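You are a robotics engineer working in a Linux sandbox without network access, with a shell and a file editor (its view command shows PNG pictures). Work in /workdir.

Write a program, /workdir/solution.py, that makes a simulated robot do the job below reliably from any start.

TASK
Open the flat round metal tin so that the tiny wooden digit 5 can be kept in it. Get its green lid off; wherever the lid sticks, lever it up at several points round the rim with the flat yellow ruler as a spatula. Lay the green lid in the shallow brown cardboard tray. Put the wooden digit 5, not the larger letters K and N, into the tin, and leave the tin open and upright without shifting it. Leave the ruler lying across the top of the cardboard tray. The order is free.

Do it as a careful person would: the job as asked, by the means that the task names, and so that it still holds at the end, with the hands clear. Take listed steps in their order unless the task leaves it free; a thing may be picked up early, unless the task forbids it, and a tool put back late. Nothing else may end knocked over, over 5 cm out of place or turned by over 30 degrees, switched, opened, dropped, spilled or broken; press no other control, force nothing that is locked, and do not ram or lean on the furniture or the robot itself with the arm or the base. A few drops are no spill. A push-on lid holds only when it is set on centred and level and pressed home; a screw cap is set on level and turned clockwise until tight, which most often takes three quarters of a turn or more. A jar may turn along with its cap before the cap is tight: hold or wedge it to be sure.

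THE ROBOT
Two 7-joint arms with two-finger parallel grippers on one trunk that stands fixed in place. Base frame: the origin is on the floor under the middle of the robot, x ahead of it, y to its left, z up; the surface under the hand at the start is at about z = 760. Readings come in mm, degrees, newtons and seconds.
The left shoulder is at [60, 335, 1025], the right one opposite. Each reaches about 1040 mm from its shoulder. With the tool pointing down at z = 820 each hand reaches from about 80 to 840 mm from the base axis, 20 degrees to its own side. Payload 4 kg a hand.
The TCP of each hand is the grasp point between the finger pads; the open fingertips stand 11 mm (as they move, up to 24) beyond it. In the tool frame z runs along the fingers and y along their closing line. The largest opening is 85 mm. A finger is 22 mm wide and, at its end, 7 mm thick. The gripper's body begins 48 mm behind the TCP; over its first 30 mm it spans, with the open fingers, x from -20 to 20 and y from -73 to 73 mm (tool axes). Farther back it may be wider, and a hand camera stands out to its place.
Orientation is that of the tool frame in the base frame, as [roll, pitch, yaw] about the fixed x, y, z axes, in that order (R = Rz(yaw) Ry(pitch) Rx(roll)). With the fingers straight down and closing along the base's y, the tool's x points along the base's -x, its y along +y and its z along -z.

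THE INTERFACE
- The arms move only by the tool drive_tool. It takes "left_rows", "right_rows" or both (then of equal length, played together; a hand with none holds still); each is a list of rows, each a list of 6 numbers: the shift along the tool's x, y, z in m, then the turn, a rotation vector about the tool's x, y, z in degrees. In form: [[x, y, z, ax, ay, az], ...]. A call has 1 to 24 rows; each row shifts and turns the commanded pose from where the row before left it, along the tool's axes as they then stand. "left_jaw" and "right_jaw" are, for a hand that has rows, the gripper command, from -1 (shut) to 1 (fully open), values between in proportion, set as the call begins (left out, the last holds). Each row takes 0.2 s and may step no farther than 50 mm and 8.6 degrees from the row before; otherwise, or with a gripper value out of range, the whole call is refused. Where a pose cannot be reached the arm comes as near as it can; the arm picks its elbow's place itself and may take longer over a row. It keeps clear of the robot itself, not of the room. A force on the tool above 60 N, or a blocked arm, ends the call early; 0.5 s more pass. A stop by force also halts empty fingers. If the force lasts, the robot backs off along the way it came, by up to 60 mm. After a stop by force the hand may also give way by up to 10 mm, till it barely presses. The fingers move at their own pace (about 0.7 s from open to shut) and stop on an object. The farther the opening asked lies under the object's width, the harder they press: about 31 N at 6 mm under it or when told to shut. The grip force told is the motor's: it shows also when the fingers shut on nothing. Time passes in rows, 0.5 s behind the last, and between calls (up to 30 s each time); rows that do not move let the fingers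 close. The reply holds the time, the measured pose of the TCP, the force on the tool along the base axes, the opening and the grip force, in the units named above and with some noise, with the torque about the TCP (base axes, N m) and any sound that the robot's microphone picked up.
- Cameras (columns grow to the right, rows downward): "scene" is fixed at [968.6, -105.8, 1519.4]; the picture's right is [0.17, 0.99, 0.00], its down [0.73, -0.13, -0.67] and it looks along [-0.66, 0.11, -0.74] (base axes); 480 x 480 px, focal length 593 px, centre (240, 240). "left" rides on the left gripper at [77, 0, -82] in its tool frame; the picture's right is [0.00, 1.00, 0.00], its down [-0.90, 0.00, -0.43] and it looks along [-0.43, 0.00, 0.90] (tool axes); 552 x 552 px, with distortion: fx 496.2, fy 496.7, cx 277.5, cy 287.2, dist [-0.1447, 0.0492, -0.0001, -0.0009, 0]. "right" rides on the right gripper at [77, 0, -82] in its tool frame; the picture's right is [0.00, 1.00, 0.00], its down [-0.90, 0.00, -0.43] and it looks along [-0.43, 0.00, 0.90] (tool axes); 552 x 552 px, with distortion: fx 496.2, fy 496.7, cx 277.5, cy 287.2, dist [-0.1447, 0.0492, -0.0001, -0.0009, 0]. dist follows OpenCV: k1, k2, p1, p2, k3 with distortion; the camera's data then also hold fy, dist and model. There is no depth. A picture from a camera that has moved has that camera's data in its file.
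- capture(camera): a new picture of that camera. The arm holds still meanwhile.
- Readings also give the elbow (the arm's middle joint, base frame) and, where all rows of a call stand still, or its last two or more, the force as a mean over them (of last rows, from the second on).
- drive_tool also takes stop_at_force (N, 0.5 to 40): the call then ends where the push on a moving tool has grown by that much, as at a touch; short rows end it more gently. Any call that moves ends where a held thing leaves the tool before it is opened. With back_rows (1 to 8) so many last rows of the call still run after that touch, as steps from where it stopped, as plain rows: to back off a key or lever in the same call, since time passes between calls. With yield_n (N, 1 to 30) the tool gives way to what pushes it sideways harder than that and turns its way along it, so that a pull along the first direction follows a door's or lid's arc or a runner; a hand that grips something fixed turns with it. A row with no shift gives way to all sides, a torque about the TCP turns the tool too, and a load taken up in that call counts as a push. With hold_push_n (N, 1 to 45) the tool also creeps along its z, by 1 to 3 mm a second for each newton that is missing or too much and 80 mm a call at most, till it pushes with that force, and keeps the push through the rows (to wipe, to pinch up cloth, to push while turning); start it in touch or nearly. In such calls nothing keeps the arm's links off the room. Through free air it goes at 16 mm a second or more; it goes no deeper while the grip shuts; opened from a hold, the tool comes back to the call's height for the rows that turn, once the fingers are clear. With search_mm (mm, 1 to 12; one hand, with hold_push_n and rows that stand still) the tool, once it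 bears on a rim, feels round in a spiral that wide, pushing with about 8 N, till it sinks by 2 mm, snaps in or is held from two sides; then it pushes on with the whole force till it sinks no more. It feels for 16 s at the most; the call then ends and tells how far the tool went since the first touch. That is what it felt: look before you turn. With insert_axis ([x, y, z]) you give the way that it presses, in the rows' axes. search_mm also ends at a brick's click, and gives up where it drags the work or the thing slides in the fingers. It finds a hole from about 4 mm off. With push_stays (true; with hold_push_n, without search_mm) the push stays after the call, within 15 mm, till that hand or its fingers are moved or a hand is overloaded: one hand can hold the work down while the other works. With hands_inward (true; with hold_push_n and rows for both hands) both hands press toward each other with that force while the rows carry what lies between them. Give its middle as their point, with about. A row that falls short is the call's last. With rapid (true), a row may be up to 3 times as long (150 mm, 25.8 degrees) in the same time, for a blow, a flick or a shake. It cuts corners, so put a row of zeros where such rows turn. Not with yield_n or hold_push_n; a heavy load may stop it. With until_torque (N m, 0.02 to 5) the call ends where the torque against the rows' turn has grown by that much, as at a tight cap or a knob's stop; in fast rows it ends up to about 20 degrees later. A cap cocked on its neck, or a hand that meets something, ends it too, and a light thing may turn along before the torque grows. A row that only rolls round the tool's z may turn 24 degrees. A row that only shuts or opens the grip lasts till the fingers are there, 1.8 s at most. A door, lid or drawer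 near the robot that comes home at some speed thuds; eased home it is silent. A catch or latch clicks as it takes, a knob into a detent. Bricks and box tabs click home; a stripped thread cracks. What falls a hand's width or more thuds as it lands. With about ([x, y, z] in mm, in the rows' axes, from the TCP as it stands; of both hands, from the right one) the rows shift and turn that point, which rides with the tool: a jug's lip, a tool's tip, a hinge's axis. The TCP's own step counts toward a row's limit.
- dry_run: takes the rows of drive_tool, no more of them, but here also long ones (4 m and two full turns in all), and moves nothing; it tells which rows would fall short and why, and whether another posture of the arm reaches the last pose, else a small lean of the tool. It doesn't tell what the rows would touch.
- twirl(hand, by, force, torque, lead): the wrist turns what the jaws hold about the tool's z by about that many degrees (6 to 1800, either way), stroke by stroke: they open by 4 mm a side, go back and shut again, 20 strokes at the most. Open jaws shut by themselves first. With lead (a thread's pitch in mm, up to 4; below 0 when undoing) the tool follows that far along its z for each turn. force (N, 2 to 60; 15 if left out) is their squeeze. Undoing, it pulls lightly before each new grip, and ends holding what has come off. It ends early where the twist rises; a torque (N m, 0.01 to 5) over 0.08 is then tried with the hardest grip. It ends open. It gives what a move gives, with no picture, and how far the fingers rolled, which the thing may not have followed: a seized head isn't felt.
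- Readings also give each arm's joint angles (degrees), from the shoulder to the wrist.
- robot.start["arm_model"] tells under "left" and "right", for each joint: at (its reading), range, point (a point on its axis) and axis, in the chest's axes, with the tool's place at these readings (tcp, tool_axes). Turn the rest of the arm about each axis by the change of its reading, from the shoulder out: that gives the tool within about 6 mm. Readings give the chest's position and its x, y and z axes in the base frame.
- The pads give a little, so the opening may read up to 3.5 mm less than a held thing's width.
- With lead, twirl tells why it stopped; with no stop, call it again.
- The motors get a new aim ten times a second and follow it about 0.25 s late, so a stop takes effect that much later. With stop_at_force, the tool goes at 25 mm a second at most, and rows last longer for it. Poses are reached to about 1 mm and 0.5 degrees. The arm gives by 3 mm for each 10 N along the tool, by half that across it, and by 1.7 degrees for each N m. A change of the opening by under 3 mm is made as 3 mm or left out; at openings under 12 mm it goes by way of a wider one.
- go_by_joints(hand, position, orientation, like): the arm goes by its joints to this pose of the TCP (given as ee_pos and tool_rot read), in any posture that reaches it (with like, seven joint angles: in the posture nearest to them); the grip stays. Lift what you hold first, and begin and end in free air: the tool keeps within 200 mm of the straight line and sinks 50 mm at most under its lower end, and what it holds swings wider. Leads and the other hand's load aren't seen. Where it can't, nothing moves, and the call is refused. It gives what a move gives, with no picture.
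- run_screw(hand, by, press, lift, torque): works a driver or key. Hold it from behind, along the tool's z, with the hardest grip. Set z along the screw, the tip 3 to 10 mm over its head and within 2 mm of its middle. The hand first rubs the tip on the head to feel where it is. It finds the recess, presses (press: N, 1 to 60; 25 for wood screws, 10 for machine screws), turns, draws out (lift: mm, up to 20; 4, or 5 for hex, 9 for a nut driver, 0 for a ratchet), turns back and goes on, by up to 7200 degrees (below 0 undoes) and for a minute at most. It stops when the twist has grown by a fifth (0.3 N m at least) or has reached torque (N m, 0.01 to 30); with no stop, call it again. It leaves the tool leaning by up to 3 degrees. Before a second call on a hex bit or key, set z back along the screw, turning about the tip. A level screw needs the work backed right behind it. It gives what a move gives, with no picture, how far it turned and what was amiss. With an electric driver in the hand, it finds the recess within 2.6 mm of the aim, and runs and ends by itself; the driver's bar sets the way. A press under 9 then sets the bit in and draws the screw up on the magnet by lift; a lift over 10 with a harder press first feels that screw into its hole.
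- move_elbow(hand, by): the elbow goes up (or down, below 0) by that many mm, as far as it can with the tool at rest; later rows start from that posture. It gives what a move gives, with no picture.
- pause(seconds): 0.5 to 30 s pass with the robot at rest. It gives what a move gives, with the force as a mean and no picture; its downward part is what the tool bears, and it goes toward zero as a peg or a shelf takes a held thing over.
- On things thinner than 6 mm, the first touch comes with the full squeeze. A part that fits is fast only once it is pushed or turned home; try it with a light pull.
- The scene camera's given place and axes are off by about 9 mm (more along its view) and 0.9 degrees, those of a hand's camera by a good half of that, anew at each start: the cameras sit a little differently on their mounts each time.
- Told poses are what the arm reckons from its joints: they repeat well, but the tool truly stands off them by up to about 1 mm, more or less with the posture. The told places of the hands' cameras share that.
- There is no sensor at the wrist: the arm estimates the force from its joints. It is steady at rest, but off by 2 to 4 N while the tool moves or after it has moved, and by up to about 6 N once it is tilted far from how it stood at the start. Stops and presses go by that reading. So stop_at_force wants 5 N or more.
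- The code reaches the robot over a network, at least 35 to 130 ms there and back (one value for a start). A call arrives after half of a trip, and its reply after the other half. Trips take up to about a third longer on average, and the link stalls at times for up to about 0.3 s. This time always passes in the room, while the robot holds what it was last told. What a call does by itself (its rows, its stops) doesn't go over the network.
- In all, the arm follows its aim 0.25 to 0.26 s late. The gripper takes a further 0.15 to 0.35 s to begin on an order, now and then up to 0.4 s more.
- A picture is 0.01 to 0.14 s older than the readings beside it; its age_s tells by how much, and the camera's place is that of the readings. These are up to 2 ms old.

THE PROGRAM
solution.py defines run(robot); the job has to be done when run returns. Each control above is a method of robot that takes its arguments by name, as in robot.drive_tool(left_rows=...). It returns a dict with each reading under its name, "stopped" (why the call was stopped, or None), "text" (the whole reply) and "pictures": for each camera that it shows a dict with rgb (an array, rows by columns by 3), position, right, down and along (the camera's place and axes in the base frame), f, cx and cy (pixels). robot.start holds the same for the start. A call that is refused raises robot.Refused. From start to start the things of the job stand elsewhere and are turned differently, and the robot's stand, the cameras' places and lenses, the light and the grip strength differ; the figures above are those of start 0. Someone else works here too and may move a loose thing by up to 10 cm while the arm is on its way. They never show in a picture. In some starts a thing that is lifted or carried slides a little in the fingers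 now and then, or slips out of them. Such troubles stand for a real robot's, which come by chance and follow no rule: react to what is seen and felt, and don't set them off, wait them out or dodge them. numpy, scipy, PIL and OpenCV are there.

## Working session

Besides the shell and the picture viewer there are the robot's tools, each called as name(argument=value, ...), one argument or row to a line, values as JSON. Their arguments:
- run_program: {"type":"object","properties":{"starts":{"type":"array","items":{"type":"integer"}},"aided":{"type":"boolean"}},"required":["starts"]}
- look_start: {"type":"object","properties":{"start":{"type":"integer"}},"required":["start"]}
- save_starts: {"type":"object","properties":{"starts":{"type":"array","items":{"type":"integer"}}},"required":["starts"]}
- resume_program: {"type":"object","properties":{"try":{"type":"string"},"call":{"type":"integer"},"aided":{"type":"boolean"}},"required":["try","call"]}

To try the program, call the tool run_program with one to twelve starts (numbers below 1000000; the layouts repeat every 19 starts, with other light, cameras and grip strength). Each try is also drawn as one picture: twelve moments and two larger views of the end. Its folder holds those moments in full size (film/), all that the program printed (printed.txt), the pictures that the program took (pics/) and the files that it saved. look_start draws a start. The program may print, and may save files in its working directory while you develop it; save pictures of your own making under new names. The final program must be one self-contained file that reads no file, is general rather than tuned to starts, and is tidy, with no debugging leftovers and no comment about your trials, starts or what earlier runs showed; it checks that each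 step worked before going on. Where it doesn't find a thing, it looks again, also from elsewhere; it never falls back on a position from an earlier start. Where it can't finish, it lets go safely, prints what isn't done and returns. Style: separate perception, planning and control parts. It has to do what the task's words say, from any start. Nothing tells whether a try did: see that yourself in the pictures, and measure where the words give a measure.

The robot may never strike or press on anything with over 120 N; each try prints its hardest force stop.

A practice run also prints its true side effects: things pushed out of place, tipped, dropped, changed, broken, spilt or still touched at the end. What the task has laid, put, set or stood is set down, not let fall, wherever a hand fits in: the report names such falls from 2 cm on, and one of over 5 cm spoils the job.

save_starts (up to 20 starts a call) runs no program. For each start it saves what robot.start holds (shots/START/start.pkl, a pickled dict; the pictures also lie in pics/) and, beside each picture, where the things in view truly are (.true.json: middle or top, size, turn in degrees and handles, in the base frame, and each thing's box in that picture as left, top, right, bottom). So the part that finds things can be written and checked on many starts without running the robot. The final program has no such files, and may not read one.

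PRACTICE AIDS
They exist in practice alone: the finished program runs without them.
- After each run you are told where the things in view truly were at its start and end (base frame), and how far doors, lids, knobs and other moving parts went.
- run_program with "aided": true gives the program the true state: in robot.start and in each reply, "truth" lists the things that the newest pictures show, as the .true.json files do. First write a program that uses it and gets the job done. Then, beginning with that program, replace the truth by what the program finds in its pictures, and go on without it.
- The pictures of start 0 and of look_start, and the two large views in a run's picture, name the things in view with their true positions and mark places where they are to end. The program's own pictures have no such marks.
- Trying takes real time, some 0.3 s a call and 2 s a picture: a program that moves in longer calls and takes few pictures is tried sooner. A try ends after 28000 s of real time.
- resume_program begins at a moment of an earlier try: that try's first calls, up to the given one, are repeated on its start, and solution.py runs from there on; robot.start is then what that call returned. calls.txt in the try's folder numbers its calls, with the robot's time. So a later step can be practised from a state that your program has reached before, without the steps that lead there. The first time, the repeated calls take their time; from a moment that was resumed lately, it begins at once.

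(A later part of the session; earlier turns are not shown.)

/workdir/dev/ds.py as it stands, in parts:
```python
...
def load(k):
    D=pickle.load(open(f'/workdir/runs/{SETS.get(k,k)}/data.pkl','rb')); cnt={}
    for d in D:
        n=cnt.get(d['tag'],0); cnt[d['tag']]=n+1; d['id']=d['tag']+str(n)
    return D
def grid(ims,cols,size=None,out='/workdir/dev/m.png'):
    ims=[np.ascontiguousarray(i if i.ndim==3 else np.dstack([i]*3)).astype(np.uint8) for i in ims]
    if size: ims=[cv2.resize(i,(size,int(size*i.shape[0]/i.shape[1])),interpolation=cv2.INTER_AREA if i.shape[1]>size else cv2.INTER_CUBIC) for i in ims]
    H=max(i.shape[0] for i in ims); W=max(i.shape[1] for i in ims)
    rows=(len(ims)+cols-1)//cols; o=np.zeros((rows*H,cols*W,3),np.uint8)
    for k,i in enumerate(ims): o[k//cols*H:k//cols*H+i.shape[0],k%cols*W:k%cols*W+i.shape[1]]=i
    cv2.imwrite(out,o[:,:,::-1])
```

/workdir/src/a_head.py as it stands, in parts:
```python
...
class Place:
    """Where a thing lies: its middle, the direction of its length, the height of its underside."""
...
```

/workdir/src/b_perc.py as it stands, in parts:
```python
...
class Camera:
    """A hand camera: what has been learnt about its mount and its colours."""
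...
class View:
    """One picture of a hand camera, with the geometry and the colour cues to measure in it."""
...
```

```bash
cd /workdir && cat src/c_plan.py src/d_ctrl.py
```

```text
# ======================================================================================
# Planning
# ======================================================================================
# A pose of a hand is the array [x, y, z, yaw, tilt]; the yaw counts whole turns of the wrist.

TRAVEL_Z = TABLE_Z + 125.0           # the TCP's height for moves with an empty hand
CARRY_LIFT = TRAY_HEIGHT + 9.0       # how far above the table the underside of a carried thing goes
GRIP_SLACK = 7.0                     # how much wider than a thin thing the fingers come down
LEVER_OVERHANG = 45.0                # from the ruler's working end to the fingers


def pose(xy, z, yaw, tilt=0.0):
    return np.array([xy[0], xy[1], z, yaw, tilt], float)


@dataclass
class Scene:
    """What is known of the table: where each thing was last seen."""
    tin: Place = None
    lid: Place = None
    tray: Place = None
    ruler: Place = None
    digit: Place = None
    clutter: Clutter = None

    def things(self, but=None):
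        known = {"tin": (TIN, self.tin), "tray": (TRAY, self.tray), "ruler": (RULER, self.ruler),
                 "digit": (DIGIT, self.digit)}
        return [thing for name, thing in known.items() if name != but and thing[1] is not None]


@dataclass(frozen=True)
class Grip:
    """A way to take a thing: the hand, and its place and yaw in the thing's own axes."""
    side: str
    along: float
    turn: float

    def on(self, place, near_yaw=None):
        """The hand's place and yaw for a place of the thing."""
        xy = place.to_base([self.along, 0.0])
        return xy, nearest_turn(place.yaw + self.turn, easy_yaw(self.side, xy) if near_yaw is None else near_yaw)


def easy_yaw(side, xy):
    """The yaw in the middle of the wrist's range."""
    return bearing(xy - SHOULDERS[side]) + (180.0 if side == "left" else -180.0)


def reach_at(z):
    """How far from its shoulder a hand that points down can work at a height."""
    return math.sqrt(712.0 ** 2 - (z - 715.0) ** 2)


def strain(side, xy, yaw):
    """A cost for working at a place: about 0 at ease, 100 or more where the arm cannot."""
    out, twist = distance(xy, SHOULDERS[side]), abs(yaw - easy_yaw(side, xy))
    return (100.0 * (not 250 < out < reach_at(TRAVEL_Z - 30) or twist > 155)
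            + max(out - 640, 300 - out, 0) / 40 + max(twist - 110, 0) / 30 + twist / 1000)


def in_reach(side, goal):
    """A pose, drawn toward the shoulder as far as the arm needs."""
    arm = goal[:2] - SHOULDERS[side]
    return pose(SHOULDERS[side] + arm * min(1.0, reach_at(goal[2]) / np.linalg.norm(arm)), *goal[2:])


def nearer_side(*places):
    return min(SHOULDERS, key=lambda side: max(distance(xy, SHOULDERS[side]) for xy in places))


def parking(side):
    sign = 1 if side == "left" else -1
    return pose([450.0, sign * 480.0], TABLE_Z + 200.0, sign * 130.0)


def survey_poses(side):
    y = 180.0 if side == "left" else -180.0
    return [pose([500.0, y], TABLE_Z + 290.0, 0.0, 10.0), pose([480.0, y], TABLE_Z + 270.0, 0.0, 35.0)]


def calibration_poses(side, xy):
    """Near and far views of a point, with the wrist at three quarter turns."""
    sign, poses = (1 if side == "left" else -1), []
    for yaw, height, ahead, aside in ((0, 190, 20, 50), (0, 85, 15, 0), (90, 190, -50, -60),
                                      (90, 90, 30, 0), (180, 170, 60, 40), (180, 85, -5, -10)):
        spot = Place(xy, sign * yaw).to_base([ahead, aside])
        poses.append(in_reach(side, pose(spot, TABLE_Z + height, sign * yaw)))
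    return poses


def viewpoint(side, xy, height, swing=0.0, slope=0.3):
    """A pose from which the hand's camera sees a point well clear of the fingers."""
    yaw = easy_yaw(side, xy) + swing
    return in_reach(side, pose(xy + heading(yaw) * (77.0 - slope * (height + 82.0)), TABLE_Z + height, yaw))


def lookouts(side, last_seen):
    """Where to look for a thing, as (side, pose): round its last place, then all over the table."""
    if last_seen is not None:
        for swing in (0.0, 90.0, -90.0):
            yield side, viewpoint(side, last_seen.xy, 200.0, swing, slope=0.4)
    for swing in (0.0, 80.0):
        for y, x in ((350, 380), (170, 400), (170, 560), (-30, 560), (-30, 360), (-250, 380), (-250, 560)):
            xy = np.array([x, y], float)
            yield nearer_side(xy), viewpoint(nearer_side(xy), xy, 200.0, swing, slope=0.4)


def crowding(scene, taken, xy, yaw, opening):
    """A cost for bringing open fingers down to the table: 100 or more where they would hit a thing."""
    across = opening / 2 + np.linspace(0, 12, 4)
    prints = Place(xy, yaw).to_base([[x, side * y] for x in (-11, -4, 4, 11) for y in across for side in (1, -1)])
    room = min(prism.gap(place, prints).min() for prism, place in scene.things(but=taken))
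    off_table = float(np.mean(prints[:, 0] < scene.clutter.table_edge))
    return (100.0 * (room < 1 or off_table > 0.8) + max(10 - room, 0) / 2
            + 30 * scene.clutter.share(prints) + 4 * off_table)


def cheapest(options, what):
    """The choice of the cheapest of some (cost, choice) pairs, unless none can be done."""
    cost, choice = min(options, key=lambda option: option[0], default=(math.inf, None))
    if cost >= 100:
        raise Trouble(f"there is no room {what}")
    return choice


def ruler_points(xy, yaw, behind):
    """Points on and beside the ruler in a hand, with its middle so far behind the fingers."""
    return Place(xy, yaw).to_base(grid_of((RULER_LENGTH / 2 + 12, 25), 12.0).reshape(-1, 2) + [behind, 0])


def plan_ruler_carry(scene, start, goal, behind):
    """Where on the straight way to turn the held ruler so that it sweeps the least: (cost, poses)."""
    options = []
    for share in (0.0, 0.35, 0.65, 1.0):
        spot = start + share * (goal - start)
        path = [start, pose(spot, spot[2], start[3], spot[4]), pose(spot, spot[2], goal[3], spot[4]), goal]
        steps = np.concatenate([np.linspace(a, b, 10) for a, b in zip(path, path[1:])])
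        swept = np.concatenate([ruler_points(step[:2], step[3], behind) for step in steps])
        to_arm = min(np.linalg.norm(swept - base, axis=1).min() for base in SHOULDERS.values())
        cost = 40 * scene.clutter.share(swept) + max(100 - to_arm, 0) / 4 + abs(goal[3] - start[3]) / 100
        options.append((cost, path[1:]))
    return min(options, key=lambda option: option[0])


def plan_lever_points(scene):
    """Three directions round the tin, as far apart as the ruler's tail has room to swing."""
    def free(yaw):
        xy = scene.tin.xy + heading(yaw) * (LID_RADIUS + LEVER_OVERHANG + 10)
        body = ruler_points(xy, yaw, RULER_LENGTH / 2 - LEVER_OVERHANG)
        return (TRAY.gap(scene.tray, body).min() > 5 and scene.clutter.share(body) < 0.1
                and strain("left", xy, yaw) < 100)

    arcs = [list(arc) for ok, arc in itertools.groupby(range(85, 250, 5), free) if ok]
    arc = cheapest([(100.0 if len(arc) < 9 else -len(arc), arc) for arc in arcs], "to lever at the lid")
    return list(np.linspace(arc[0], arc[-1], 3))


def plan_lever_grip(scene, directions):
    """At which end to take the ruler, and the lever points in the order that suits it."""
    options = []
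    for end, overhang, order in itertools.product((1, -1), (LEVER_OVERHANG, 38.0, 55.0), (1, -1)):
        behind = RULER_LENGTH / 2 - overhang
        grip, points = Grip("left", -end * behind, 90.0 - 90.0 * end), directions[::order]
        xy, yaw = grip.on(scene.ruler)
        first = pose(scene.tin.xy + heading(points[0]) * (50 + overhang), 0.0, points[0])
        cost = (strain("left", xy, yaw) + crowding(scene, "ruler", xy, yaw, RULER_WIDTH + GRIP_SLACK)
                + plan_ruler_carry(scene, pose(xy, 0.0, yaw), first, behind)[0] + abs(overhang - LEVER_OVERHANG) / 5)
        options.append((cost, (grip, points)))
    return cheapest(options, "to take the ruler by an end")


def lever_pose(lid, direction, tip, radius, height, lean):
    """The pose that puts the held ruler's tip at a radius from the lid's middle and a height
    above the table, with the ruler's tail raised by an angle."""
    tip_place = lifted(lid.xy + heading(direction) * radius, TABLE_Z + height)
    tcp = tip_place - tool_axes(direction, -lean) @ tool_axes(0.0).T @ tip
    return pose(tcp, tcp[2], direction, -lean)


def plan_lid_transfer(scene):
    """How to take the lid, and its place in the tray with the fingers along the tray's length."""
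    rests = [scene.tray.to_base([shift, 0.0]) for shift in (-25.0, 25.0)]
    rest = Place(min(rests, key=lambda xy: distance(xy, scene.lid.xy)), scene.tray.yaw, TABLE_Z + TRAY_FLOOR)
    on_tin = scene.lid.z > TABLE_Z + 6
    options = []
    for side, turn_ in itertools.product(SHOULDERS, range(0, 360, 15)):
        grip = Grip(side, 0.0, turn_)
        xy, yaw = grip.on(scene.lid)
        rest_yaw = nearest_turn(scene.tray.yaw + 90, yaw, 180.0)
        cost = (strain(side, xy, yaw) + strain(side, rest.xy, rest_yaw) + abs(rest_yaw - yaw) / 60 + (side == "left")
                + crowding(replace(scene, ruler=None, digit=None) if on_tin else scene, "tin" if on_tin else None,
                           xy, yaw, 80.0))
        options.append((cost, (grip, rest, rest_yaw)))
    return cheapest(options, "to take the lid")


def plan_digit_grip(scene):
    """How to take the digit, across its width if there is room, and the width between the fingers."""
    options = []
    for side, turn_ in itertools.product(SHOULDERS, (90.0, 270.0, 0.0, 180.0)):
        grip, width = Grip(side, 0.0, turn_), DIGIT_WIDTH if turn_ % 180 else DIGIT_LENGTH
        xy, yaw = grip.on(scene.digit)
        cost = (strain(side, xy, yaw) + strain(side, scene.tin.xy, yaw) + (width - DIGIT_WIDTH)
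                + crowding(scene, "digit", xy, yaw, width + GRIP_SLACK))
        options.append((cost, (grip, width)))
    return cheapest(options, "to take the digit")


def plan_ruler_transfer(scene):
    """How to take the ruler, and its place: squarely across the tray's middle, yet clear of the tin."""
    rests = []
    for skew, shift, slide in itertools.product((0, 15, -15, 30, -30), (0, 20, -20, 40, -40), (0, 20, -20)):
        rest = Place(scene.tray.to_base([shift, slide]), scene.tray.yaw + 90 + skew, TABLE_Z + TRAY_HEIGHT)
        over_tin = max(TIN_RADIUS + 12 - RULER.gap(rest, scene.tin.xy), 0)
        rests.append((abs(skew) / 5 + (abs(shift) + abs(slide)) / 20 + over_tin, rest))
    rests = sorted(rests, key=lambda option: option[0])[:25]
    options = []
    for side, along, turn_ in itertools.product(SHOULDERS, (0, 30, -30, 60, -60, 90, -90), (0.0, 180.0)):
        grip = Grip(side, along, turn_)
        xy, yaw = grip.on(scene.ruler)
        taking = strain(side, xy, yaw) + crowding(scene, "ruler", xy, yaw, RULER_WIDTH + GRIP_SLACK) + abs(along) / 40
        for (cost, rest), flip in itertools.product(rests, (0, 180)):
            rest = replace(rest, yaw=rest.yaw + flip)
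            rest_xy, rest_yaw = grip.on(rest, yaw)
            options.append((taking + cost + strain(side, rest_xy, rest_yaw) + abs(rest_yaw - yaw) / 90, (grip, rest)))
    return cheapest(options, "to take the ruler to the tray")


def lies_across(ruler, tray):
    ends = ruler.to_base([[RULER_LENGTH / 2, 0], [-RULER_LENGTH / 2, 0]])
    return TRAY.gap(tray, ruler.xy) < -20 and TRAY.gap(tray, ends).min() > 10


# ======================================================================================
# Control
# ======================================================================================

FREE_PACE, CARRY_PACE, CLOSE_PACE, FINE_PACE = (45.0, 7.5), (18.0, 4.0), (5.0, 2.0), (1.5, 1.0)     # mm, degrees a row
STILL = [0.0] * 6


class Hand:
    """One arm with its gripper and camera."""

    def __init__(self, robot, side):
        self.robot, self.side = robot, side
        self.held_width = None
        self._read(robot.start, 0.0)
        self.camera = Camera(robot.start["pictures"][side], self.pose[:3], self.tool)

    def _read(self, reply, yaw_about):
        self.tool = Rotation.from_euler("xyz", reply[f"{self.side}_tool_rot"], degrees=True).as_matrix()
        yaw = nearest_turn(bearing(self.tool[:, 1]) - 90.0, yaw_about)
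        self.pose = np.array([*reply[f"{self.side}_ee_pos"], yaw, math.degrees(math.asin(self.tool[2, 0]))])
        self.opening = reply[f"{self.side}_width"]
        self.squeeze = reply[f"{self.side}_grasp_force"]

    def _drive(self, rows, yaw_about, **options):
        try:
            reply = self.robot.drive_tool(**{f"{self.side}_rows": rows}, **options)
        except self.robot.Refused as refusal:
            raise Trouble(f"a move was refused: {refusal}") from refusal
        self._read(reply, yaw_about)
        if self.held_width and (self.squeeze < 4 or self.opening < self.held_width - 3):
            self.held_width = None
            raise Trouble("the load has left the fingers")
        return reply["stopped"]

    def _follow(self, goals, pace, **options):
        """Go through poses in straight lines; why the robot stopped on the way, or None."""
        poses = [self.pose]
        for goal in goals:
            change = goal - poses[-1]
            count = math.ceil(max(np.linalg.norm(change[:3]) / pace[0], np.linalg.norm(change[3:]) / pace[1]))
            poses.extend(np.linspace(poses[-1], goal, count + 1)[1:])
        poses.append(poses[-1])
        tools = [self.tool] + [tool_axes(*step[3:]) for step in poses[1:]]
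        rows = [[*((b - a)[:3] @ before / 1000).tolist(),
                 *Rotation.from_matrix(before.T @ after).as_rotvec(degrees=True).tolist()]
                for a, b, before, after in zip(poses, poses[1:], tools, tools[1:])]
        for first in range(0, len(rows), 24):
            last = min(first + 24, len(rows))
            stopped = self._drive(rows[first:last], (poses[first][3] + poses[last][3]) / 2, **options)
            if stopped:
                return stopped
        return None

    def move(self, *goals, pace=FREE_PACE, **options):
        stopped = self._follow(goals, pace, **options)
        miss = self.pose - goals[-1]
        if stopped or np.linalg.norm(miss[:3]) > 12 or np.linalg.norm(miss[3:]) > 4:
            raise Trouble(f"the {self.side} hand did not get there: {stopped or 'out of reach'}")

    def settle(self, goal, pace=CLOSE_PACE, **options):
        """Move, then take out what the arm has missed."""
        self.move(goal, pace=pace, **options)
        for _ in range(3):
            if np.abs(self.pose - goal).max() < 0.4:
                break
            self.move(goal, pace=pace)

    def at_height(self, z):
        return pose(self.pose, z, *self.pose[3:])

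    def travel(self, goal):
        """Take the empty hand to a pose, passing over all that stands on the table."""
        z = max(TRAVEL_Z, min(goal[2], self.pose[2]))
        way = [self.at_height(max(z, self.pose[2])), pose(goal, max(z, goal[2]), *goal[3:])]
        self.move(*[in_reach(self.side, step) for step in way], goal)

    def feel_down(self, lowest, pace=FINE_PACE, force=5.0):
        """Sink until something is touched, but not below a height; whether something was."""
        return bool(self._follow([self.at_height(lowest)], pace, stop_at_force=force))

    def set_opening(self, opening):
        self.held_width = None
        self._drive([STILL] * 3, self.pose[3], **{f"{self.side}_jaw": 2 * opening / FULL_OPENING - 1})

    def shut_on(self, width, under):
        """Shut the fingers to less than a thing's width, and check that they hold it."""
        self.set_opening(width - under)
        if self.squeeze < 6 or not width - 2 < self.opening < width + 3:
            raise Trouble("the fingers did not shut on the thing")
        self.held_width = self.opening

    def look(self):
        picture = self.robot.capture(camera=self.side)["pictures"][self.side]
        return View(picture, self.camera, self.pose[:3], self.opening)
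```

```bash
cd /workdir && cat src/e_job.py src/z_dev.py dev/build.py dev/ds.py dev/t0.py
```

```text
# ======================================================================================
# The job
# ======================================================================================

ATTEMPTS = 5


class Job:
    """The steps of the job. Each looks, acts and checks, and raises Trouble if it must be tried again."""

    def __init__(self, robot):
        self.hands = {side: Hand(robot, side) for side in SHOULDERS}
        self.hand = self.hands["left"]       # the one at work; the other is parked
        self.scene = Scene()
        self.taken_at = None                 # the pose at which the held thing was gripped
        self.ruler_home = None               # a free place on the table for the ruler
        self.views = []
        self.levered = []                    # directions at which the lid has been levered up

    # ---- running the steps

    def run(self):
        steps = [("finding the things", self.survey),
                 ("laying the lid in the tray", self.open_tin),
                 ("putting the digit 5 into the tin", self.store_digit),
                 ("laying the ruler across the tray", self.lay_ruler)]
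        undone = []
        for index, (name, step) in enumerate(steps):
            if not self.attempt(step):
                if index < 2:
                    undone = [name for name, _ in steps[index:]]
                    break
                undone.append(name)
        self.attempt(lambda: self.hand.travel(parking(self.hand.side)))
        print("Not done: " + "; ".join(undone) if undone else "The job is done.")

    def attempt(self, step):
        for _ in range(ATTEMPTS):
            try:
                step()
                return True
            except Trouble as trouble:
                print(f"Trouble: {trouble}")
                self.let_go()
        return False

    def let_go(self):
        """Set down what the hand holds, where it was taken if possible, and lift the hand clear."""
        hand = self.hand
        for action in (self.put_back, self.put_down, self.withdraw):
            try:
                if hand.held_width or action == self.withdraw:
                    action()
            except Trouble as trouble:
                print(f"Trouble in letting go: {trouble}")

    def put_back(self):
        hand, goal = self.hand, self.taken_at
        above = pose(goal, goal[2] + CARRY_LIFT, *goal[3:])
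        hand.move(hand.at_height(above[2]), above, pace=CARRY_PACE)
        hand.settle(above)
        self.put_down()

    def put_down(self):
        hand = self.hand
        width = hand.held_width
        hand.feel_down(TABLE_Z + fingertip(width) - 1.0, pace=(2.5, 1.0), force=6.0)
        hand.set_opening(min(width + 4.0, FULL_OPENING))

    def withdraw(self):
        hand = self.hand
        if hand.squeeze > 4:
            hand.set_opening(min(hand.opening + 4.0, FULL_OPENING))
        if hand.pose[2] < TRAVEL_Z - 50:
            hand.move(hand.at_height(TRAVEL_Z - 50), pace=(10.0, 2.0))

    def use(self, side):
        if side != self.hand.side:
            self.hand.travel(parking(self.hand.side))
            self.hand = self.hands[side]
        return self.hand

    # ---- looking

    def look_from(self, side, goal):
        hand = self.use(side)
        hand.travel(goal)
        if hand.opening < FULL_OPENING - 5:
            hand.set_opening(FULL_OPENING)
        return hand.look()

    def look_for(self, name, find, last_seen):
        """Look for a thing from one place after another until it is found."""
        near = last_seen is not None and distance(last_seen.xy, SHOULDERS[self.hand.side]) < 620
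        side = self.hand.side if near or last_seen is None else nearer_side(last_seen.xy)
        views = []
        for side, goal in lookouts(side, last_seen):
            views = [self.look_from(side, goal)] + views[:2]
            place = find(views)
            if place is not None:
                return place
        raise Trouble(f"the {name} is nowhere to be seen")

    def survey(self):
        """Find the things, and use the closed tin to calibrate both cameras."""
        scene, views = self.scene, []
        for side, hand in self.hands.items():
            self.hand, own = hand, []
            for goal in survey_poses(side):
                hand.move(goal)
                own.append(hand.look())
            hand.camera.table_tint = learn_table_tint(own)
            hand.move(parking(side))
            views += own
        lid = find_lid(views, LID_SEAT_Z) or self.look_for("lid", lambda seen: find_lid(seen, LID_SEAT_Z), None)
        for side in ("right", "left"):
            hand, own = self.use(side), []
            for goal in calibration_poses(side, lid.xy):
                hand.move(goal)
                own.append(hand.look())
            lid = calibrate(own, lid)
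            if lid is None:
                raise Trouble("the views of the lid do not agree")
            views += own
        scene.lid, scene.tin = lid, Place(lid.xy)
        scene.tray = find_tray(views) or self.look_for("tray", find_tray, None)
        scene.ruler = find_ruler(views) or self.look_for("ruler", find_ruler, None)
        scene.digit = find_digit(views[:4]) or find_digit(views[4:])
        scene.clutter = Clutter(views, scene.things())

    # ---- taking things

    def close_in(self, grip, place, track, opening, heights):
        """Come down over a thing in stages, checking at each that it is still there; its place."""
        hand = self.use(grip.side)
        xy, yaw = grip.on(place)
        hand.travel(in_reach(grip.side, pose(xy, heights[0], yaw)))
        hand.set_opening(opening)
        for z in heights:
            if z < heights[0]:
                hand.move(pose(xy, z + 25.0, yaw))
                hand.move(pose(xy, z, yaw), pace=CLOSE_PACE, stop_at_force=10.0)
            place = track(hand.look(), place)
            if place is None:
                raise Trouble("the thing to take is not where it was")
            xy, yaw = grip.on(place, yaw)
        return place

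    def pinch(self, grip, place, width, under):
        """Take a thin thing by its edges, with the fingertips pressed lightly on what it lies on."""
        hand = self.hand
        xy, yaw = grip.on(place, hand.pose[3])
        level = place.z + fingertip(hand.opening)
        hand.settle(pose(xy, level + 5.0, yaw))
        if not hand.feel_down(level - 3.5, pace=(1.0, 1.0)) or hand.pose[2] > level + 2.0:
            raise Trouble("the fingertips did not come down on the table")
        hand.move(hand.at_height(hand.pose[2] + fingertip(width) - fingertip(hand.opening) - 1.0))
        hand.shut_on(width, under)
        self.taken_at = pose(xy, place.z + fingertip(width), yaw)
        hand.move(hand.at_height(self.taken_at[2] + 4.0), pace=FINE_PACE)
        hand.move(hand.at_height(TABLE_Z + fingertip(width) + CARRY_LIFT), pace=CLOSE_PACE)

    def take_ruler(self, grip):
        ruler, self.scene.ruler = self.scene.ruler, None
        self.ruler_last_seen = ruler
        ruler = self.close_in(grip, ruler, track_ruler, RULER_WIDTH + GRIP_SLACK, (TRAVEL_Z, TABLE_Z + 36.0))
        self.ruler_last_seen = ruler
        self.pinch(grip, ruler, RULER_WIDTH, 7.0)
        return ruler

    def locate_ruler(self):
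        if self.scene.ruler is None:
            self.scene.ruler = self.look_for("ruler", find_ruler, self.ruler_last_seen)

    # ---- opening the tin

    def open_tin(self):
        if len(self.levered) < 3:
            self.lever_lid()
        self.move_lid()

    def lever_lid(self):
        """Take the ruler by an end, lever the lid up at three points, and lay the ruler down again."""
        scene = self.scene
        self.locate_ruler()
        grip, directions = plan_lever_grip(scene, plan_lever_points(scene))
        directions = [direction for direction in directions if direction not in self.levered]
        ruler = self.take_ruler(grip)
        self.ruler_home = self.ruler_home or ruler
        hand, behind = self.hand, abs(grip.along)
        tip = np.array([behind - RULER_LENGTH / 2, 0.0, RULER_HEIGHT - fingertip(RULER_WIDTH)])
        self.ruler_last_seen = Place(scene.tin.xy + 170 * heading(np.mean(directions)))
        first = lever_pose(scene.lid, directions[0], tip, 50.0, CARRY_LIFT + RULER_HEIGHT, 0.0)
        hand.move(*plan_ruler_carry(scene, hand.pose, first, behind)[1], pace=CARRY_PACE)
        for direction in directions:
            arc = np.linspace(hand.pose[3], direction, 8)
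            hand.move(*[lever_pose(scene.lid, step, tip, 48.0, 15.0, 8.0) for step in arc], pace=(8.0, 4.0))
            tip = self.lever_at(direction, tip)
            self.levered.append(direction)
        home = self.ruler_home
        home = replace(home, yaw=nearest_turn(home.yaw, ruler.yaw, 180.0))
        xy, yaw = Grip(grip.side, math.copysign(RULER_LENGTH / 2 + tip[0], grip.along), grip.turn).on(home)
        above = pose(xy, TABLE_Z + fingertip(RULER_WIDTH) + CARRY_LIFT, yaw)
        hand.move(pose(hand.pose, above[2], hand.pose[3]), pace=(8.0, 2.0))
        hand.move(*plan_ruler_carry(scene, hand.pose, above, behind)[1], pace=CARRY_PACE)
        self.ruler_last_seen = home
        hand.move(hand.at_height(above[2] - CARRY_LIFT + 6.0), pace=CLOSE_PACE)
        self.put_down()
        self.withdraw()
        scene.ruler = home

    def lever_at(self, direction, tip):
        """Slip the ruler's tip under the lid's edge and prise that up; where the tip is in the hand."""
        hand, scene = self.hand, self.scene
        hand.settle(lever_pose(scene.lid, direction, tip, 42.0, 8.0, 8.0))
        view = hand.look()
        lid, seen_tip = track_lid(view, scene.lid), find_ruler_tip(view, tip)
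        if lid is None or seen_tip is None or abs(seen_tip[2] - tip[2]) > 4:
            raise Trouble("the ruler's tip and the lid's edge are not as they should be")
        tip = seen_tip
        under, prised = (lever_pose(lid, direction, tip, TIN_RADIUS + 1.4, *rest) for rest in ((7.5, 8.0), (14.0, 5.0)))
        hand.settle(lever_pose(lid, direction, tip, 36.0, 7.5, 8.0))
        hand.move(under, pace=FINE_PACE)
        reached = np.dot(hand.pose[:2] - under[:2], heading(direction)) < 1.5
        hand.move(prised, pace=FINE_PACE)
        #DEV
        hand.look()
        #END
        hand.move(under, lever_pose(lid, direction, tip, 44.0, 7.5, 8.0), pace=(2.0, 1.0))
        if not reached:
            raise Trouble("the ruler's tip did not get under the lid's edge")
        return tip

    def move_lid(self):
        """Lift the lid, see that the tin stays behind, and lay the lid in the tray."""
        scene = self.scene
        grip, rest, rest_yaw = plan_lid_transfer(scene)
        width = 2 * LID_RADIUS
        lid = self.close_in(grip, scene.lid, track_lid, 80.0, (TRAVEL_Z - 20.0, scene.lid.z + 32.0))
        hand, (xy, yaw) = self.hand, grip.on(lid, self.hand.pose[3])
        above_edge = fingertip(width) + 1.0
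        hand.settle(pose(xy, lid.z + above_edge + 10.0, yaw))
        hand.settle(pose(xy, lid.z + above_edge, yaw), stop_at_force=8.0)
        hand.shut_on(width, 6.0)
        self.taken_at = hand.pose
        carry_z = TABLE_Z + CARRY_LIFT + above_edge + 4.0
        hand.move(hand.at_height(hand.pose[2] + 8.0), pace=FINE_PACE)
        hand.move(hand.at_height(carry_z), pose(xy + 48.0 * heading(yaw), carry_z, yaw), pace=(8.0, 2.0))
        tin = find_open_tin([hand.look()], scene.tin)
        if tin is None:
            self.levered.clear()
            raise Trouble("the tin has come up with the lid")
        scene.tin = tin
        hand.move(pose(rest.xy, carry_z, rest_yaw), pace=CARRY_PACE)
        hand.feel_down(rest.z + above_edge + 5.0, pace=CLOSE_PACE, force=6.0)
        hand.feel_down(rest.z + above_edge - 2.5, force=6.0)
        if abs(hand.pose[2] - rest.z - above_edge) > 2.5:
            raise Trouble("the lid did not come down on the tray's floor")
        hand.set_opening(width + 8.0)
        self.withdraw()
        view = self.look_from(hand.side, viewpoint(hand.side, scene.tray.xy, 200.0, slope=0.4))
        scene.tray = find_tray([view]) or scene.tray
        scene.lid = find_lid([view], rest.z)
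        if scene.lid is None or TRAY.gap(scene.tray, scene.lid.xy) > -LID_RADIUS:
            raise Trouble("the lid is not in the tray")

    # ---- the digit

    def store_digit(self):
        scene = self.scene
        if scene.digit is None:
            scene.digit = self.look_for("digit", lambda views: find_digit(views[:1]), getattr(self, "digit_last_seen", None))
        grip, width = plan_digit_grip(scene)
        digit, scene.digit = scene.digit, None
        self.digit_last_seen = digit
        digit = self.close_in(grip, digit, track_digit, width + GRIP_SLACK, (TRAVEL_Z - 30.0, TABLE_Z + 36.0))
        self.pinch(grip, digit, width, 4.0)
        hand = self.hand
        level = TABLE_Z + TIN_FLOOR + fingertip(width)
        hand.move(pose(scene.tin.xy, hand.pose[2], hand.pose[3]), pace=CARRY_PACE)
        hand.settle(pose(scene.tin.xy, level + TIN_HEIGHT, hand.pose[3]))
        hand.feel_down(level - 2.5, force=6.0)
        if hand.pose[2] > level + 3.0:
            raise Trouble("the fingers did not get down into the tin")
        hand.set_opening(hand.opening + 3.6)
        hand.move(hand.at_height(level + TIN_HEIGHT + 5.0), pace=(3.0, 1.0))
        view = self.look_from(hand.side, viewpoint(hand.side, scene.tin.xy, 90.0, slope=0.15))
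        tin = find_open_tin([view], scene.tin)
        if tin is None or not digit_in_tin(view, tin):
            raise Trouble("the digit is not in the tin")

    # ---- the ruler's last place

    def lay_ruler(self):
        scene = self.scene
        self.locate_ruler()
        grip, rest = plan_ruler_transfer(scene)
        self.take_ruler(grip)
        hand = self.hand
        xy, yaw = grip.on(rest, hand.pose[3])
        behind = -grip.along * math.cos(math.radians(grip.turn))
        hand.move(*plan_ruler_carry(scene, hand.pose, pose(xy, hand.pose[2], yaw), behind)[1], pace=CARRY_PACE)
        self.ruler_last_seen = rest
        hand.feel_down(rest.z + fingertip(RULER_WIDTH) + 0.3)
        hand.set_opening(RULER_WIDTH + GRIP_SLACK)
        self.withdraw()
        view = self.look_from(hand.side, viewpoint(hand.side, rest.xy, 230.0, slope=0.4))
        ruler = find_ruler([view], rest.z)
        if ruler is None or not lies_across(ruler, find_tray([view]) or scene.tray):
            raise Trouble("the ruler does not lie across the tray")


def run(robot):
    Job(robot).run()


# ---------------- development tracing (not part of the final program)
import pickle, traceback, sys
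np.set_printoptions(precision=1, suppress=True, linewidth=200)
_LOG = []; _LOOKS = []; _TRUTH = {}
_print = print
def _say(*a): _LOG.append(' '.join(str(x) for x in a))
def print(*a): _say('!!', *a); _print(*a)
def _fmt(x):
    if isinstance(x, Place): return f"P({x.xy[0]:.1f},{x.xy[1]:.1f},yaw {x.yaw:.1f},z {x.z:.1f})"
    if isinstance(x, (tuple, list)): return '(' + ','.join(_fmt(i) for i in x) + ')'
    return str(x)
def _tr(n):
    t = _TRUTH.get(n)
    return t and f"{n}={t['centre'][:2]},{t.get('yaw')},t{t.get('tilt')},z{t.get('foot_top_z')}"
def _wrap(name, truth=None):
    f = globals()[name]
    def g(*a, **k):
        r = f(*a, **k); _say('   ', name, _fmt(r), getattr(g, 'info', ''), truth and _tr(truth) or ''); return r
    globals()[name] = g
for _n, _t in dict(find_lid='tin lid', track_lid='tin lid', calibrate=None, find_open_tin='needle tin', find_tray='box lid', find_ruler='ruler', track_ruler='ruler',
                   find_ruler_tip='ruler', find_digit='wooden digit five', track_digit='wooden digit five', digit_in_tin='wooden digit five', plan_lever_points=None, plan_lever_grip=None,
                   plan_lid_transfer=None, plan_digit_grip=None, plan_ruler_transfer=None).items(): _wrap(_n, _t)
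class _Spy:
    def __init__(s, r): s.r = r; s.start = r.start; s.Refused = r.Refused; s.n = 0; s.pics = 0
    def drive_tool(s, **k):
        s.n += 1; rep = s.r.drive_tool(**k); h = 'left' if 'left_rows' in k else 'right'; s.t = rep['t']
        ex = [l[:150] for l in rep['text'].split('\n') if not l.startswith(('t:', 'left_', 'right_', 'chest', 'truth', 'left joints', 'right joints', 'stopped in'))]
        fr = sys._getframe(); names = []
        while fr:
            if isinstance(fr.f_locals.get('self'), Job): names.append(fr.f_code.co_name)
            fr = fr.f_back
        _say(f"{s.n:3d} t={rep['t']:.0f} {names[0]} {h[0]} n={len(k[h + '_rows'])} p={rep[h + '_ee_pos']} yaw={rep[h + '_tool_rot'][2]} F={rep[h + '_ft_force']} w={rep[h + '_width']} g={rep[h + '_grasp_force']} j={[round(j) for j in rep[h + '_joint angles']]}", (rep['stopped'] or '')[:70], ex or '')
        return rep
    def capture(s, **k):
        s.n += 1; rep = s.r.capture(**k); s.last = rep['pictures'][k['camera']]
        for t in rep.get('truth') or []:
            if 'centre' in t: _TRUTH[t['name']] = t
        return rep
_look = Hand.look
def _look2(self):
    v = _look(self); _LOOKS.append(dict(n=self.robot.n, side=self.side, pic=self.robot.last, tcp=v.tcp, opening=v.opening, truth=dict(_TRUTH)))
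    _say(f"{self.robot.n:3d} look #{len(_LOOKS) - 1}", *( [_tr('tin lid'), _tr('needle tin'), _tr('ruler')] if sys._getframe(1).f_code.co_name == 'lever_at' else [])); return v
Hand.look = _look2
def run(robot):
    spy = _Spy(robot); job = Job(spy)
    try: job.run()
    except Exception: print(traceback.format_exc())
    _print('t', round(spy.t), 'calls', spy.n, 'pics', len(_LOOKS))
    open('log.txt', 'w').write('\n'.join(_LOG) + '\n')
    pickle.dump(dict(looks=_LOOKS, cams={s: vars(h.camera) for s, h in job.hands.items()}), open('looks.pkl', 'wb'))
import re,sys
s=''.join(open(f'/workdir/src/{n}.py').read() for n in('a_head','b_perc','c_plan','d_ctrl','e_job'))
if 'final' in sys.argv: s=re.sub(r'(?ms)^ *#DEV\n.*?^ *#END\n','',s)
else: s+=open('/workdir/src/z_dev.py').read()
for a in sys.argv[1:]:
    if a.endswith('.py'): s+=open(a).read()
compile(s,'solution.py','exec'); open('/workdir/solution.py','w').write(s); print('built',len(s.split('\n')),'lines')
import pickle,cv2,numpy as np
SETS={'8':'008_start0','0':'009_start0','6':'009_start6','12':'009_start12','16':'009_start16'}
def load(k):
    D=pickle.load(open(f'/workdir/runs/{SETS.get(k,k)}/data.pkl','rb')); cnt={}
    for d in D:
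        n=cnt.get(d['tag'],0); cnt[d['tag']]=n+1; d['id']=d['tag']+str(n)
    return D
def grid(ims,cols,size=None,out='/workdir/dev/m.png'):
    ims=[np.ascontiguousarray(i if i.ndim==3 else np.dstack([i]*3)).astype(np.uint8) for i in ims]
    if size: ims=[cv2.resize(i,(size,int(size*i.shape[0]/i.shape[1])),interpolation=cv2.INTER_AREA if i.shape[1]>size else cv2.INTER_CUBIC) for i in ims]
    H=max(i.shape[0] for i in ims); W=max(i.shape[1] for i in ims)
    rows=(len(ims)+cols-1)//cols; o=np.zeros((rows*H,cols*W,3),np.uint8)
    for k,i in enumerate(ims): o[k//cols*H:k//cols*H+i.shape[0],k%cols*W:k%cols*W+i.shape[1]]=i
    cv2.imwrite(out,o[:,:,::-1])
import sys; sys.path.insert(0,'/workdir/dev')
from ds import *
exec(open('/workdir/src/a_head.py').read()+open('/workdir/src/b_perc.py').read())
np.set_printoptions(precision=2,suppress=True,linewidth=170)
def prep(k,verbose=False):
    D=load(k); cams={}
    for d in D:
        if d['tag']=='start': cams[d['hand']]=Camera(d['pic'],*d['pose'])
    V=lambda d: View(d['pic'],cams[d['hand']],d['pose'][0],d['width'])
    for h in cams:
        cams[h].table_tint=learn_table_tint([V(d) for d in D if d['hand']==h and d['tag'] in('start','survey')])
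        c=np.array(D[0]['known']['tin lid']['centre'][:2])
        lid=calibrate([V(d) for d in D if d['hand']==h and d['tag']=='calib'],Place(c+[3,-3],0,LID_SEAT_Z))
        if verbose: print(k,h,round(cams[h].table_tint,3),lid and lid.xy-c,calibrate.info)
    for d in D: d['view']=V(d)
    return D
if __name__=='__main__':
    import time
    for k in ['0','6','12','16']:
        t=time.time(); D=prep(k,True)
        for d in D:
            if d['tag'] in('survey','lid','liddown','near','low','in','out','lidintray') and 'tin lid' in d['truth']:
                t_=d['truth']['tin lid']; c=np.array(t_['centre'][:2])
                f=fit_lid([d['view']],Place(c+[2,2],0,t_['foot_top_z'][0]))
                print('   ',d['id'],f.place.xy-c,'%.2f %.2f'%(f.in_sight.mean(),f.agreeing.sum()/max(1,f.in_sight.sum())),end=';')
        print(time.time()-t)
```

```bash
cd /workdir && grep -vE '^ *[0-9]+ t=' runs/011_start19/log.txt | cut -c1-260 | head -120
cat > dev/lk.py <<'E'
import sys,pickle; sys.path.insert(0,'/workdir/dev')
from ds import *
exec(''.join(open(f'/workdir/src/{n}.py').read() for n in('a_head','b_perc','c_plan')))
np.set_printoptions(precision=2,suppress=True,linewidth=170)
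import glob
def looks(run):
    p=glob.glob(f'/workdir/runs/{run}*/looks.pkl')[0]
    D=pickle.load(open(p,'rb')); cams={}
    for s,v in D['cams'].items():
        c=Camera.__new__(Camera); c.__dict__.update(v); cams[s]=c
    for l in D['looks']: l['view']=View(l['pic'],cams[l['side']],l['tcp'],l['opening']); l['rgb']=np.asarray(l['pic']['rgb'])
    return D['looks']
def tp(l,name,z=None):
    t=l['truth'][name]; return Place(np.array(t['centre'][:2],float),t.get('yaw') or 0.0,t['foot_top_z'][0] if z is None else z)
E
python3 - <<'E'
exec(open('/workdir/dev/lk.py').read())
L=looks('011')
grid([L[i]['rgb'] for i in (21,23,35,45)],2)
E
```

```text
  2 look #0
  4 look #1
  7 look #2
  9 look #3
    find_lid P(519.8,48.8,yaw -0.0,z 771.0)  tin lid=[520.0, 50.0],90.0,t0,z[771.0, 780.0]
 12 look #4
 14 look #5
 16 look #6
 18 look #7
 20 look #8
 22 look #9
    calibrate P(521.0,50.0,yaw -0.0,z 771.0) (array([ -4.8,   1.8,   7. ,   0.4,  -0.5,  -0. , 521. ,  50. ,   0.3]), [0.17, 0.07, 0.15, 0.16, 0.11, 0.09]) 
 25 look #10
 27 look #11
 29 look #12
 31 look #13
 33 look #14
 35 look #15
    calibrate P(519.5,49.4,yaw -0.0,z 771.0) (array([ -1. ,   4.2,   4.4,  -0.8,   0.1,   0.3, 519.5,  49.4,   0.2]), [0.12, 0.13, 0.23, 0.16, 0.1, 0.21]) 
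    find_tray P(409.6,-164.6,yaw 50.2,z 760.0)  box lid=[409.0, -164.0],-130.0,t0,z[760.0, 785.0]
    find_ruler P(385.0,289.0,yaw 29.7,z 760.0)  ruler=[387.0, 291.0],-150.0,t0,z[760.0, 763.0]
    find_digit P(577.4,-22.0,yaw 260.0,z 760.0) [(0.96, [577.0, -22.0]), (0.95, [575.0, -23.0]), (0.7, [687.0, -67.0]), (0.61, [635.0, -66.0]), (0.58, [435.0, -28.0]), (0.56, [162.0, -362.0])] wooden digit five=[576.0, -22.0],-101.0,t0,z[760.0, 763.0]
    plan_lever_points (85.0,145.0,205.0)  
    plan_lever_grip (Grip(side='left', along=111.0, turn=180.0),(205.0,145.0,85.0))  
 38 look #16
    track_ruler P(386.9,290.9,yaw 29.8,z 760.0)  ruler=[387.0, 291.0],-150.0,t0,z[760.0, 763.0]
 41 look #17
    track_ruler None  ruler=[454.0, 311.0],-150.0,t0,z[760.0, 763.0]
!! Trouble: the thing to take is not where it was
 45 look #18
    find_ruler P(454.0,310.5,yaw 29.9,z 760.0)  ruler=[454.0, 311.0],-150.0,t0,z[760.0, 763.0]
    plan_lever_points (85.0,145.0,205.0)  
    plan_lever_grip (Grip(side='left', along=111.0, turn=180.0),(205.0,145.0,85.0))  
 48 look #19
    track_ruler P(453.9,310.9,yaw 29.8,z 760.0)  ruler=[454.0, 311.0],-150.0,t0,z[760.0, 763.0]
 51 look #20
    track_ruler P(453.8,310.9,yaw 29.9,z 760.0)  ruler=[454.0, 311.0],-150.0,t0,z[760.0, 763.0]
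 64 look #21 tin lid=[520.0, 50.0],90.0,t0,z[771.0, 780.0] needle tin=[520.0, 50.0],90.0,t0,z[760.0, 775.0] ruler=[341.0, -33.0],-155.0,t8,z[765.0, 811.0]
    track_lid P(519.3,49.4,yaw -0.0,z 771.0)  tin lid=[520.0, 50.0],90.0,t0,z[771.0, 780.0]
    find_ruler_tip [-44.3  -0.2 -21.8]  ruler=[341.0, -33.0],-155.0,t8,z[765.0, 811.0]
 71 look #22 tin lid=[520.0, 50.0],91.0,t6,z[768.0, 787.0] needle tin=[520.0, 50.0],90.0,t0,z[760.0, 775.0] ruler=[352.0, -29.0],-155.0,t5,z[772.0, 804.0]
 76 look #23 tin lid=[520.0, 50.0],91.0,t0,z[771.0, 780.0] needle tin=[520.0, 50.0],90.0,t0,z[760.0, 775.0] ruler=[359.0, 162.0],145.0,t8,z[766.0, 812.0]
    track_lid P(519.6,49.6,yaw -0.0,z 771.0)  tin lid=[520.0, 50.0],91.0,t0,z[771.0, 780.0]
    find_ruler_tip None  ruler=[359.0, 162.0],145.0,t8,z[766.0, 812.0]
!! Trouble: the ruler's tip and the lid's edge are not as they should be
 86 look #24
    find_ruler P(453.6,309.8,yaw 30.0,z 760.0)  ruler=[454.0, 311.0],-150.0,t0,z[760.0, 763.0]
    plan_lever_points (85.0,145.0,205.0)  
    plan_lever_grip (Grip(side='left', along=111.0, turn=180.0),(205.0,145.0,85.0))  
 89 look #25
    track_ruler P(453.8,310.6,yaw 29.8,z 760.0)  ruler=[454.0, 311.0],-150.0,t0,z[760.0, 763.0]
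 92 look #26
    track_ruler P(453.7,310.3,yaw 29.9,z 760.0)  ruler=[454.0, 311.0],-150.0,t0,z[760.0, 763.0]
105 look #27 tin lid=[520.0, 50.0],91.0,t0,z[771.0, 780.0] needle tin=[520.0, 50.0],90.0,t0,z[760.0, 775.0] ruler=[359.0, 163.0],145.0,t9,z[764.0, 814.0]
    track_lid P(519.5,49.3,yaw -0.0,z 771.0)  tin lid=[520.0, 50.0],91.0,t0,z[771.0, 780.0]
    find_ruler_tip None  ruler=[359.0, 163.0],145.0,t9,z[764.0, 814.0]
!! Trouble: the ruler's tip and the lid's edge are not as they should be
113 look #28
    find_ruler P(453.6,310.7,yaw 29.8,z 760.0)  ruler=[454.0, 311.0],-150.0,t0,z[760.0, 763.0]
    plan_lever_points (85.0,145.0,205.0)  
    plan_lever_grip (Grip(side='left', along=111.0, turn=180.0),(205.0,145.0,85.0))  
116 look #29
    track_ruler P(454.0,310.8,yaw 29.6,z 760.0)  ruler=[454.0, 311.0],-150.0,t0,z[760.0, 763.0]
119 look #30
    track_ruler P(454.0,310.9,yaw 29.6,z 760.0)  ruler=[454.0, 311.0],-150.0,t0,z[760.0, 763.0]
136 look #31 tin lid=[520.0, 50.0],91.0,t0,z[771.0, 780.0] needle tin=[520.0, 50.0],90.0,t0,z[760.0, 775.0] ruler=[360.0, 163.0],145.0,t8,z[765.0, 812.0]
    track_lid P(519.5,49.5,yaw -0.0,z 771.0)  tin lid=[520.0, 50.0],91.0,t0,z[771.0, 780.0]
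    find_ruler_tip None  ruler=[360.0, 163.0],145.0,t8,z[765.0, 812.0]
!! Trouble: the ruler's tip and the lid's edge are not as they should be
147 look #32
    find_ruler P(453.7,310.9,yaw 29.5,z 760.0)  ruler=[454.0, 312.0],-150.0,t0,z[760.0, 763.0]
    plan_lever_points (85.0,145.0,205.0)  
    plan_lever_grip (Grip(side='left', along=111.0, turn=180.0),(205.0,145.0,85.0))  
150 look #33
    track_ruler P(453.8,311.5,yaw 29.4,z 760.0)  ruler=[454.0, 312.0],-150.0,t0,z[760.0, 763.0]
153 look #34
    track_ruler P(454.1,311.3,yaw 29.4,z 760.0)  ruler=[454.0, 312.0],-150.0,t0,z[760.0, 763.0]
167 look #35 tin lid=[520.0, 50.0],91.0,t0,z[771.0, 780.0] needle tin=[520.0, 50.0],90.0,t0,z[760.0, 775.0] ruler=[359.0, 163.0],145.0,t8,z[764.0, 811.0]
    track_lid P(519.7,49.6,yaw -0.0,z 771.0)  tin lid=[520.0, 50.0],91.0,t0,z[771.0, 780.0]
    find_ruler_tip [-44.6   0.1 -21.9]  ruler=[359.0, 163.0],145.0,t8,z[764.0, 811.0]
174 look #36 tin lid=[520.0, 50.0],90.0,t6,z[768.0, 787.0] needle tin=[520.0, 50.0],90.0,t0,z[760.0, 775.0] ruler=[369.0, 157.0],145.0,t5,z[772.0, 804.0]
181 look #37 tin lid=[520.0, 50.0],91.0,t0,z[771.0, 780.0] needle tin=[520.0, 50.0],90.0,t0,z[760.0, 775.0] ruler=[537.0, 244.0],85.0,t8,z[766.0, 813.0]
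    track_lid P(519.4,50.2,yaw -0.0,z 771.0)  tin lid=[520.0, 50.0],91.0,t0,z[771.0, 780.0]
    find_ruler_tip [-45.    0.2 -21.8]  ruler=[537.0, 244.0],85.0,t8,z[766.0, 813.0]
185 look #38 tin lid=[520.0, 50.0],90.0,t5,z[770.0, 786.0] needle tin=[520.0, 50.0],90.0,t0,z[760.0, 775.0] ruler=[536.0, 235.0],85.0,t5,z[773.0, 805.0]
    plan_lid_transfer (Grip(side='right', along=0.0, turn=135),P(425.6,-145.4,yaw 50.2,z 764.0),-219.77412989047266)  
197 look #39
    track_lid P(520.5,50.6,yaw -0.0,z 771.0)  tin lid=[520.0, 50.0],90.0,t0,z[771.0, 780.0]
200 look #40
    track_lid P(520.5,50.8,yaw -0.0,z 771.0)  tin lid=[520.0, 50.0],90.0,t0,z[771.0, 780.0]
206 look #41
    find_open_tin P(521.2,50.3,yaw 0.0,z 760.0)  needle tin=[520.0, 50.0],90.0,t0,z[760.0, 775.0]
214 look #42
    find_tray P(410.2,-164.3,yaw 50.2,z 760.0)  box lid=[409.0, -164.0],-130.0,t0,z[760.0, 785.0]
    find_lid P(426.5,-145.6,yaw -0.0,z 764.0)  tin lid=[426.0, -145.0],95.0,t0,z[764.0, 773.0]
    plan_digit_grip (Grip(side='left', along=0.0, turn=270.0),14.0)  
218 look #43
    track_digit P(576.2,-22.8,yaw 258.0,z 760.0)  wooden digit five=[576.0, -22.0],-101.0,t0,z[760.0, 763.0]
221 look #44
    track_digit P(576.2,-22.8,yaw 262.0,z 760.0)  wooden digit five=[576.0, -22.0],-101.0,t0,z[760.0, 763.0]
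238 look #45
    find_open_tin None  needle tin=[520.0, 50.0],90.0,t0,z[760.0, 775.0]
!! Trouble: the digit is not in the tin
241 look #46
    find_digit None [(0.49, [640.0, 97.0]), (0.49, [607.0, 95.0]), (0.46, [627.0, 16.0]), (0.45, [634.0, -67.0]), (0.45, [623.0, -105.0]), (0.44, [618.0, -188.0])] wooden digit five=[521.0, 51.0],-98.0,t0,z[764.0, 767.0]
243 look #47
    find_digit None [(0.69, [640.0, -285.0]), (0.56, [662.0, -279.0]), (0.52, [642.0, -242.0]), (0.49, [642.0, 97.0]), (0.49, [608.0, 95.0]), (0.48, [439.0, -38.0])] wooden digit five=[521.0, 51.0],-98.0,t0,z[764.0, 767.0]
246 look #48
    find_digit None [(0.56, [640.0, 100.0]), (0.49, [606.0, 97.0]), (0.47, [675.0, -107.0]), (0.46, [627.0, 16.0]), (0.45, [634.0, -67.0]), (0.45, [622.0, -105.0])] wooden digit five=[521.0, 51.0],-98.0,t0,z[764.0, 767.0]
249 look #49
    find_digit None [(0.7, [120.0, 312.0]), (0.44, [328.0, 230.0]), (0.4, [321.0, 248.0]), (0.31, [502.0, 352.0]), (0.0, [270.0, 536.0])] wooden digit five=[521.0, 51.0],-98.0,t0,z[764.0, 767.0]
251 look #50
    find_digit None [(0.56, [497.0, 48.0]), (0.48, [266.0, 38.0]), (0.45, [269.0, 107.0]), (0.44, [328.0, 229.0]), (0.44, [321.0, 248.0]), (0.32, [474.0, 309.0])] wooden digit five=[521.0, 51.0],-98.0,t0,z[764.0, 767.0]
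253 look #51
    find_digit None [(0.5, [639.0, 96.0]), (0.49, [633.0, 184.0]), (0.49, [605.0, 94.0]), (0.49, [600.0, 182.0]), (0.46, [626.0, 16.0]), (0.44, [329.0, 229.0])] wooden digit five=[521.0, 51.0],-98.0,t0,z[764.0, 767.0]
256 look #52
    find_digit None [(0.59, [527.0, -116.0]), (0.51, [620.0, -188.0]), (0.49, [607.0, 95.0]), (0.46, [627.0, 16.0]), (0.45, [634.0, -67.0]), (0.45, [623.0, -105.0])] wooden digit five=[521.0, 51.0],-98.0,t0,z[764.0, 767.0]
258 look #53
    find_digit None [(0.58, [268.0, -322.0]), (0.55, [331.0, -278.0]), (0.54, [153.0, -69.0]), (0.46, [175.0, -78.0]), (0.42, [442.0, -40.0]), (0.42, [270.0, 105.0])] wooden digit five=[521.0, 51.0],-98.0,t0,z[764.0, 767.0]
260 look #54
```

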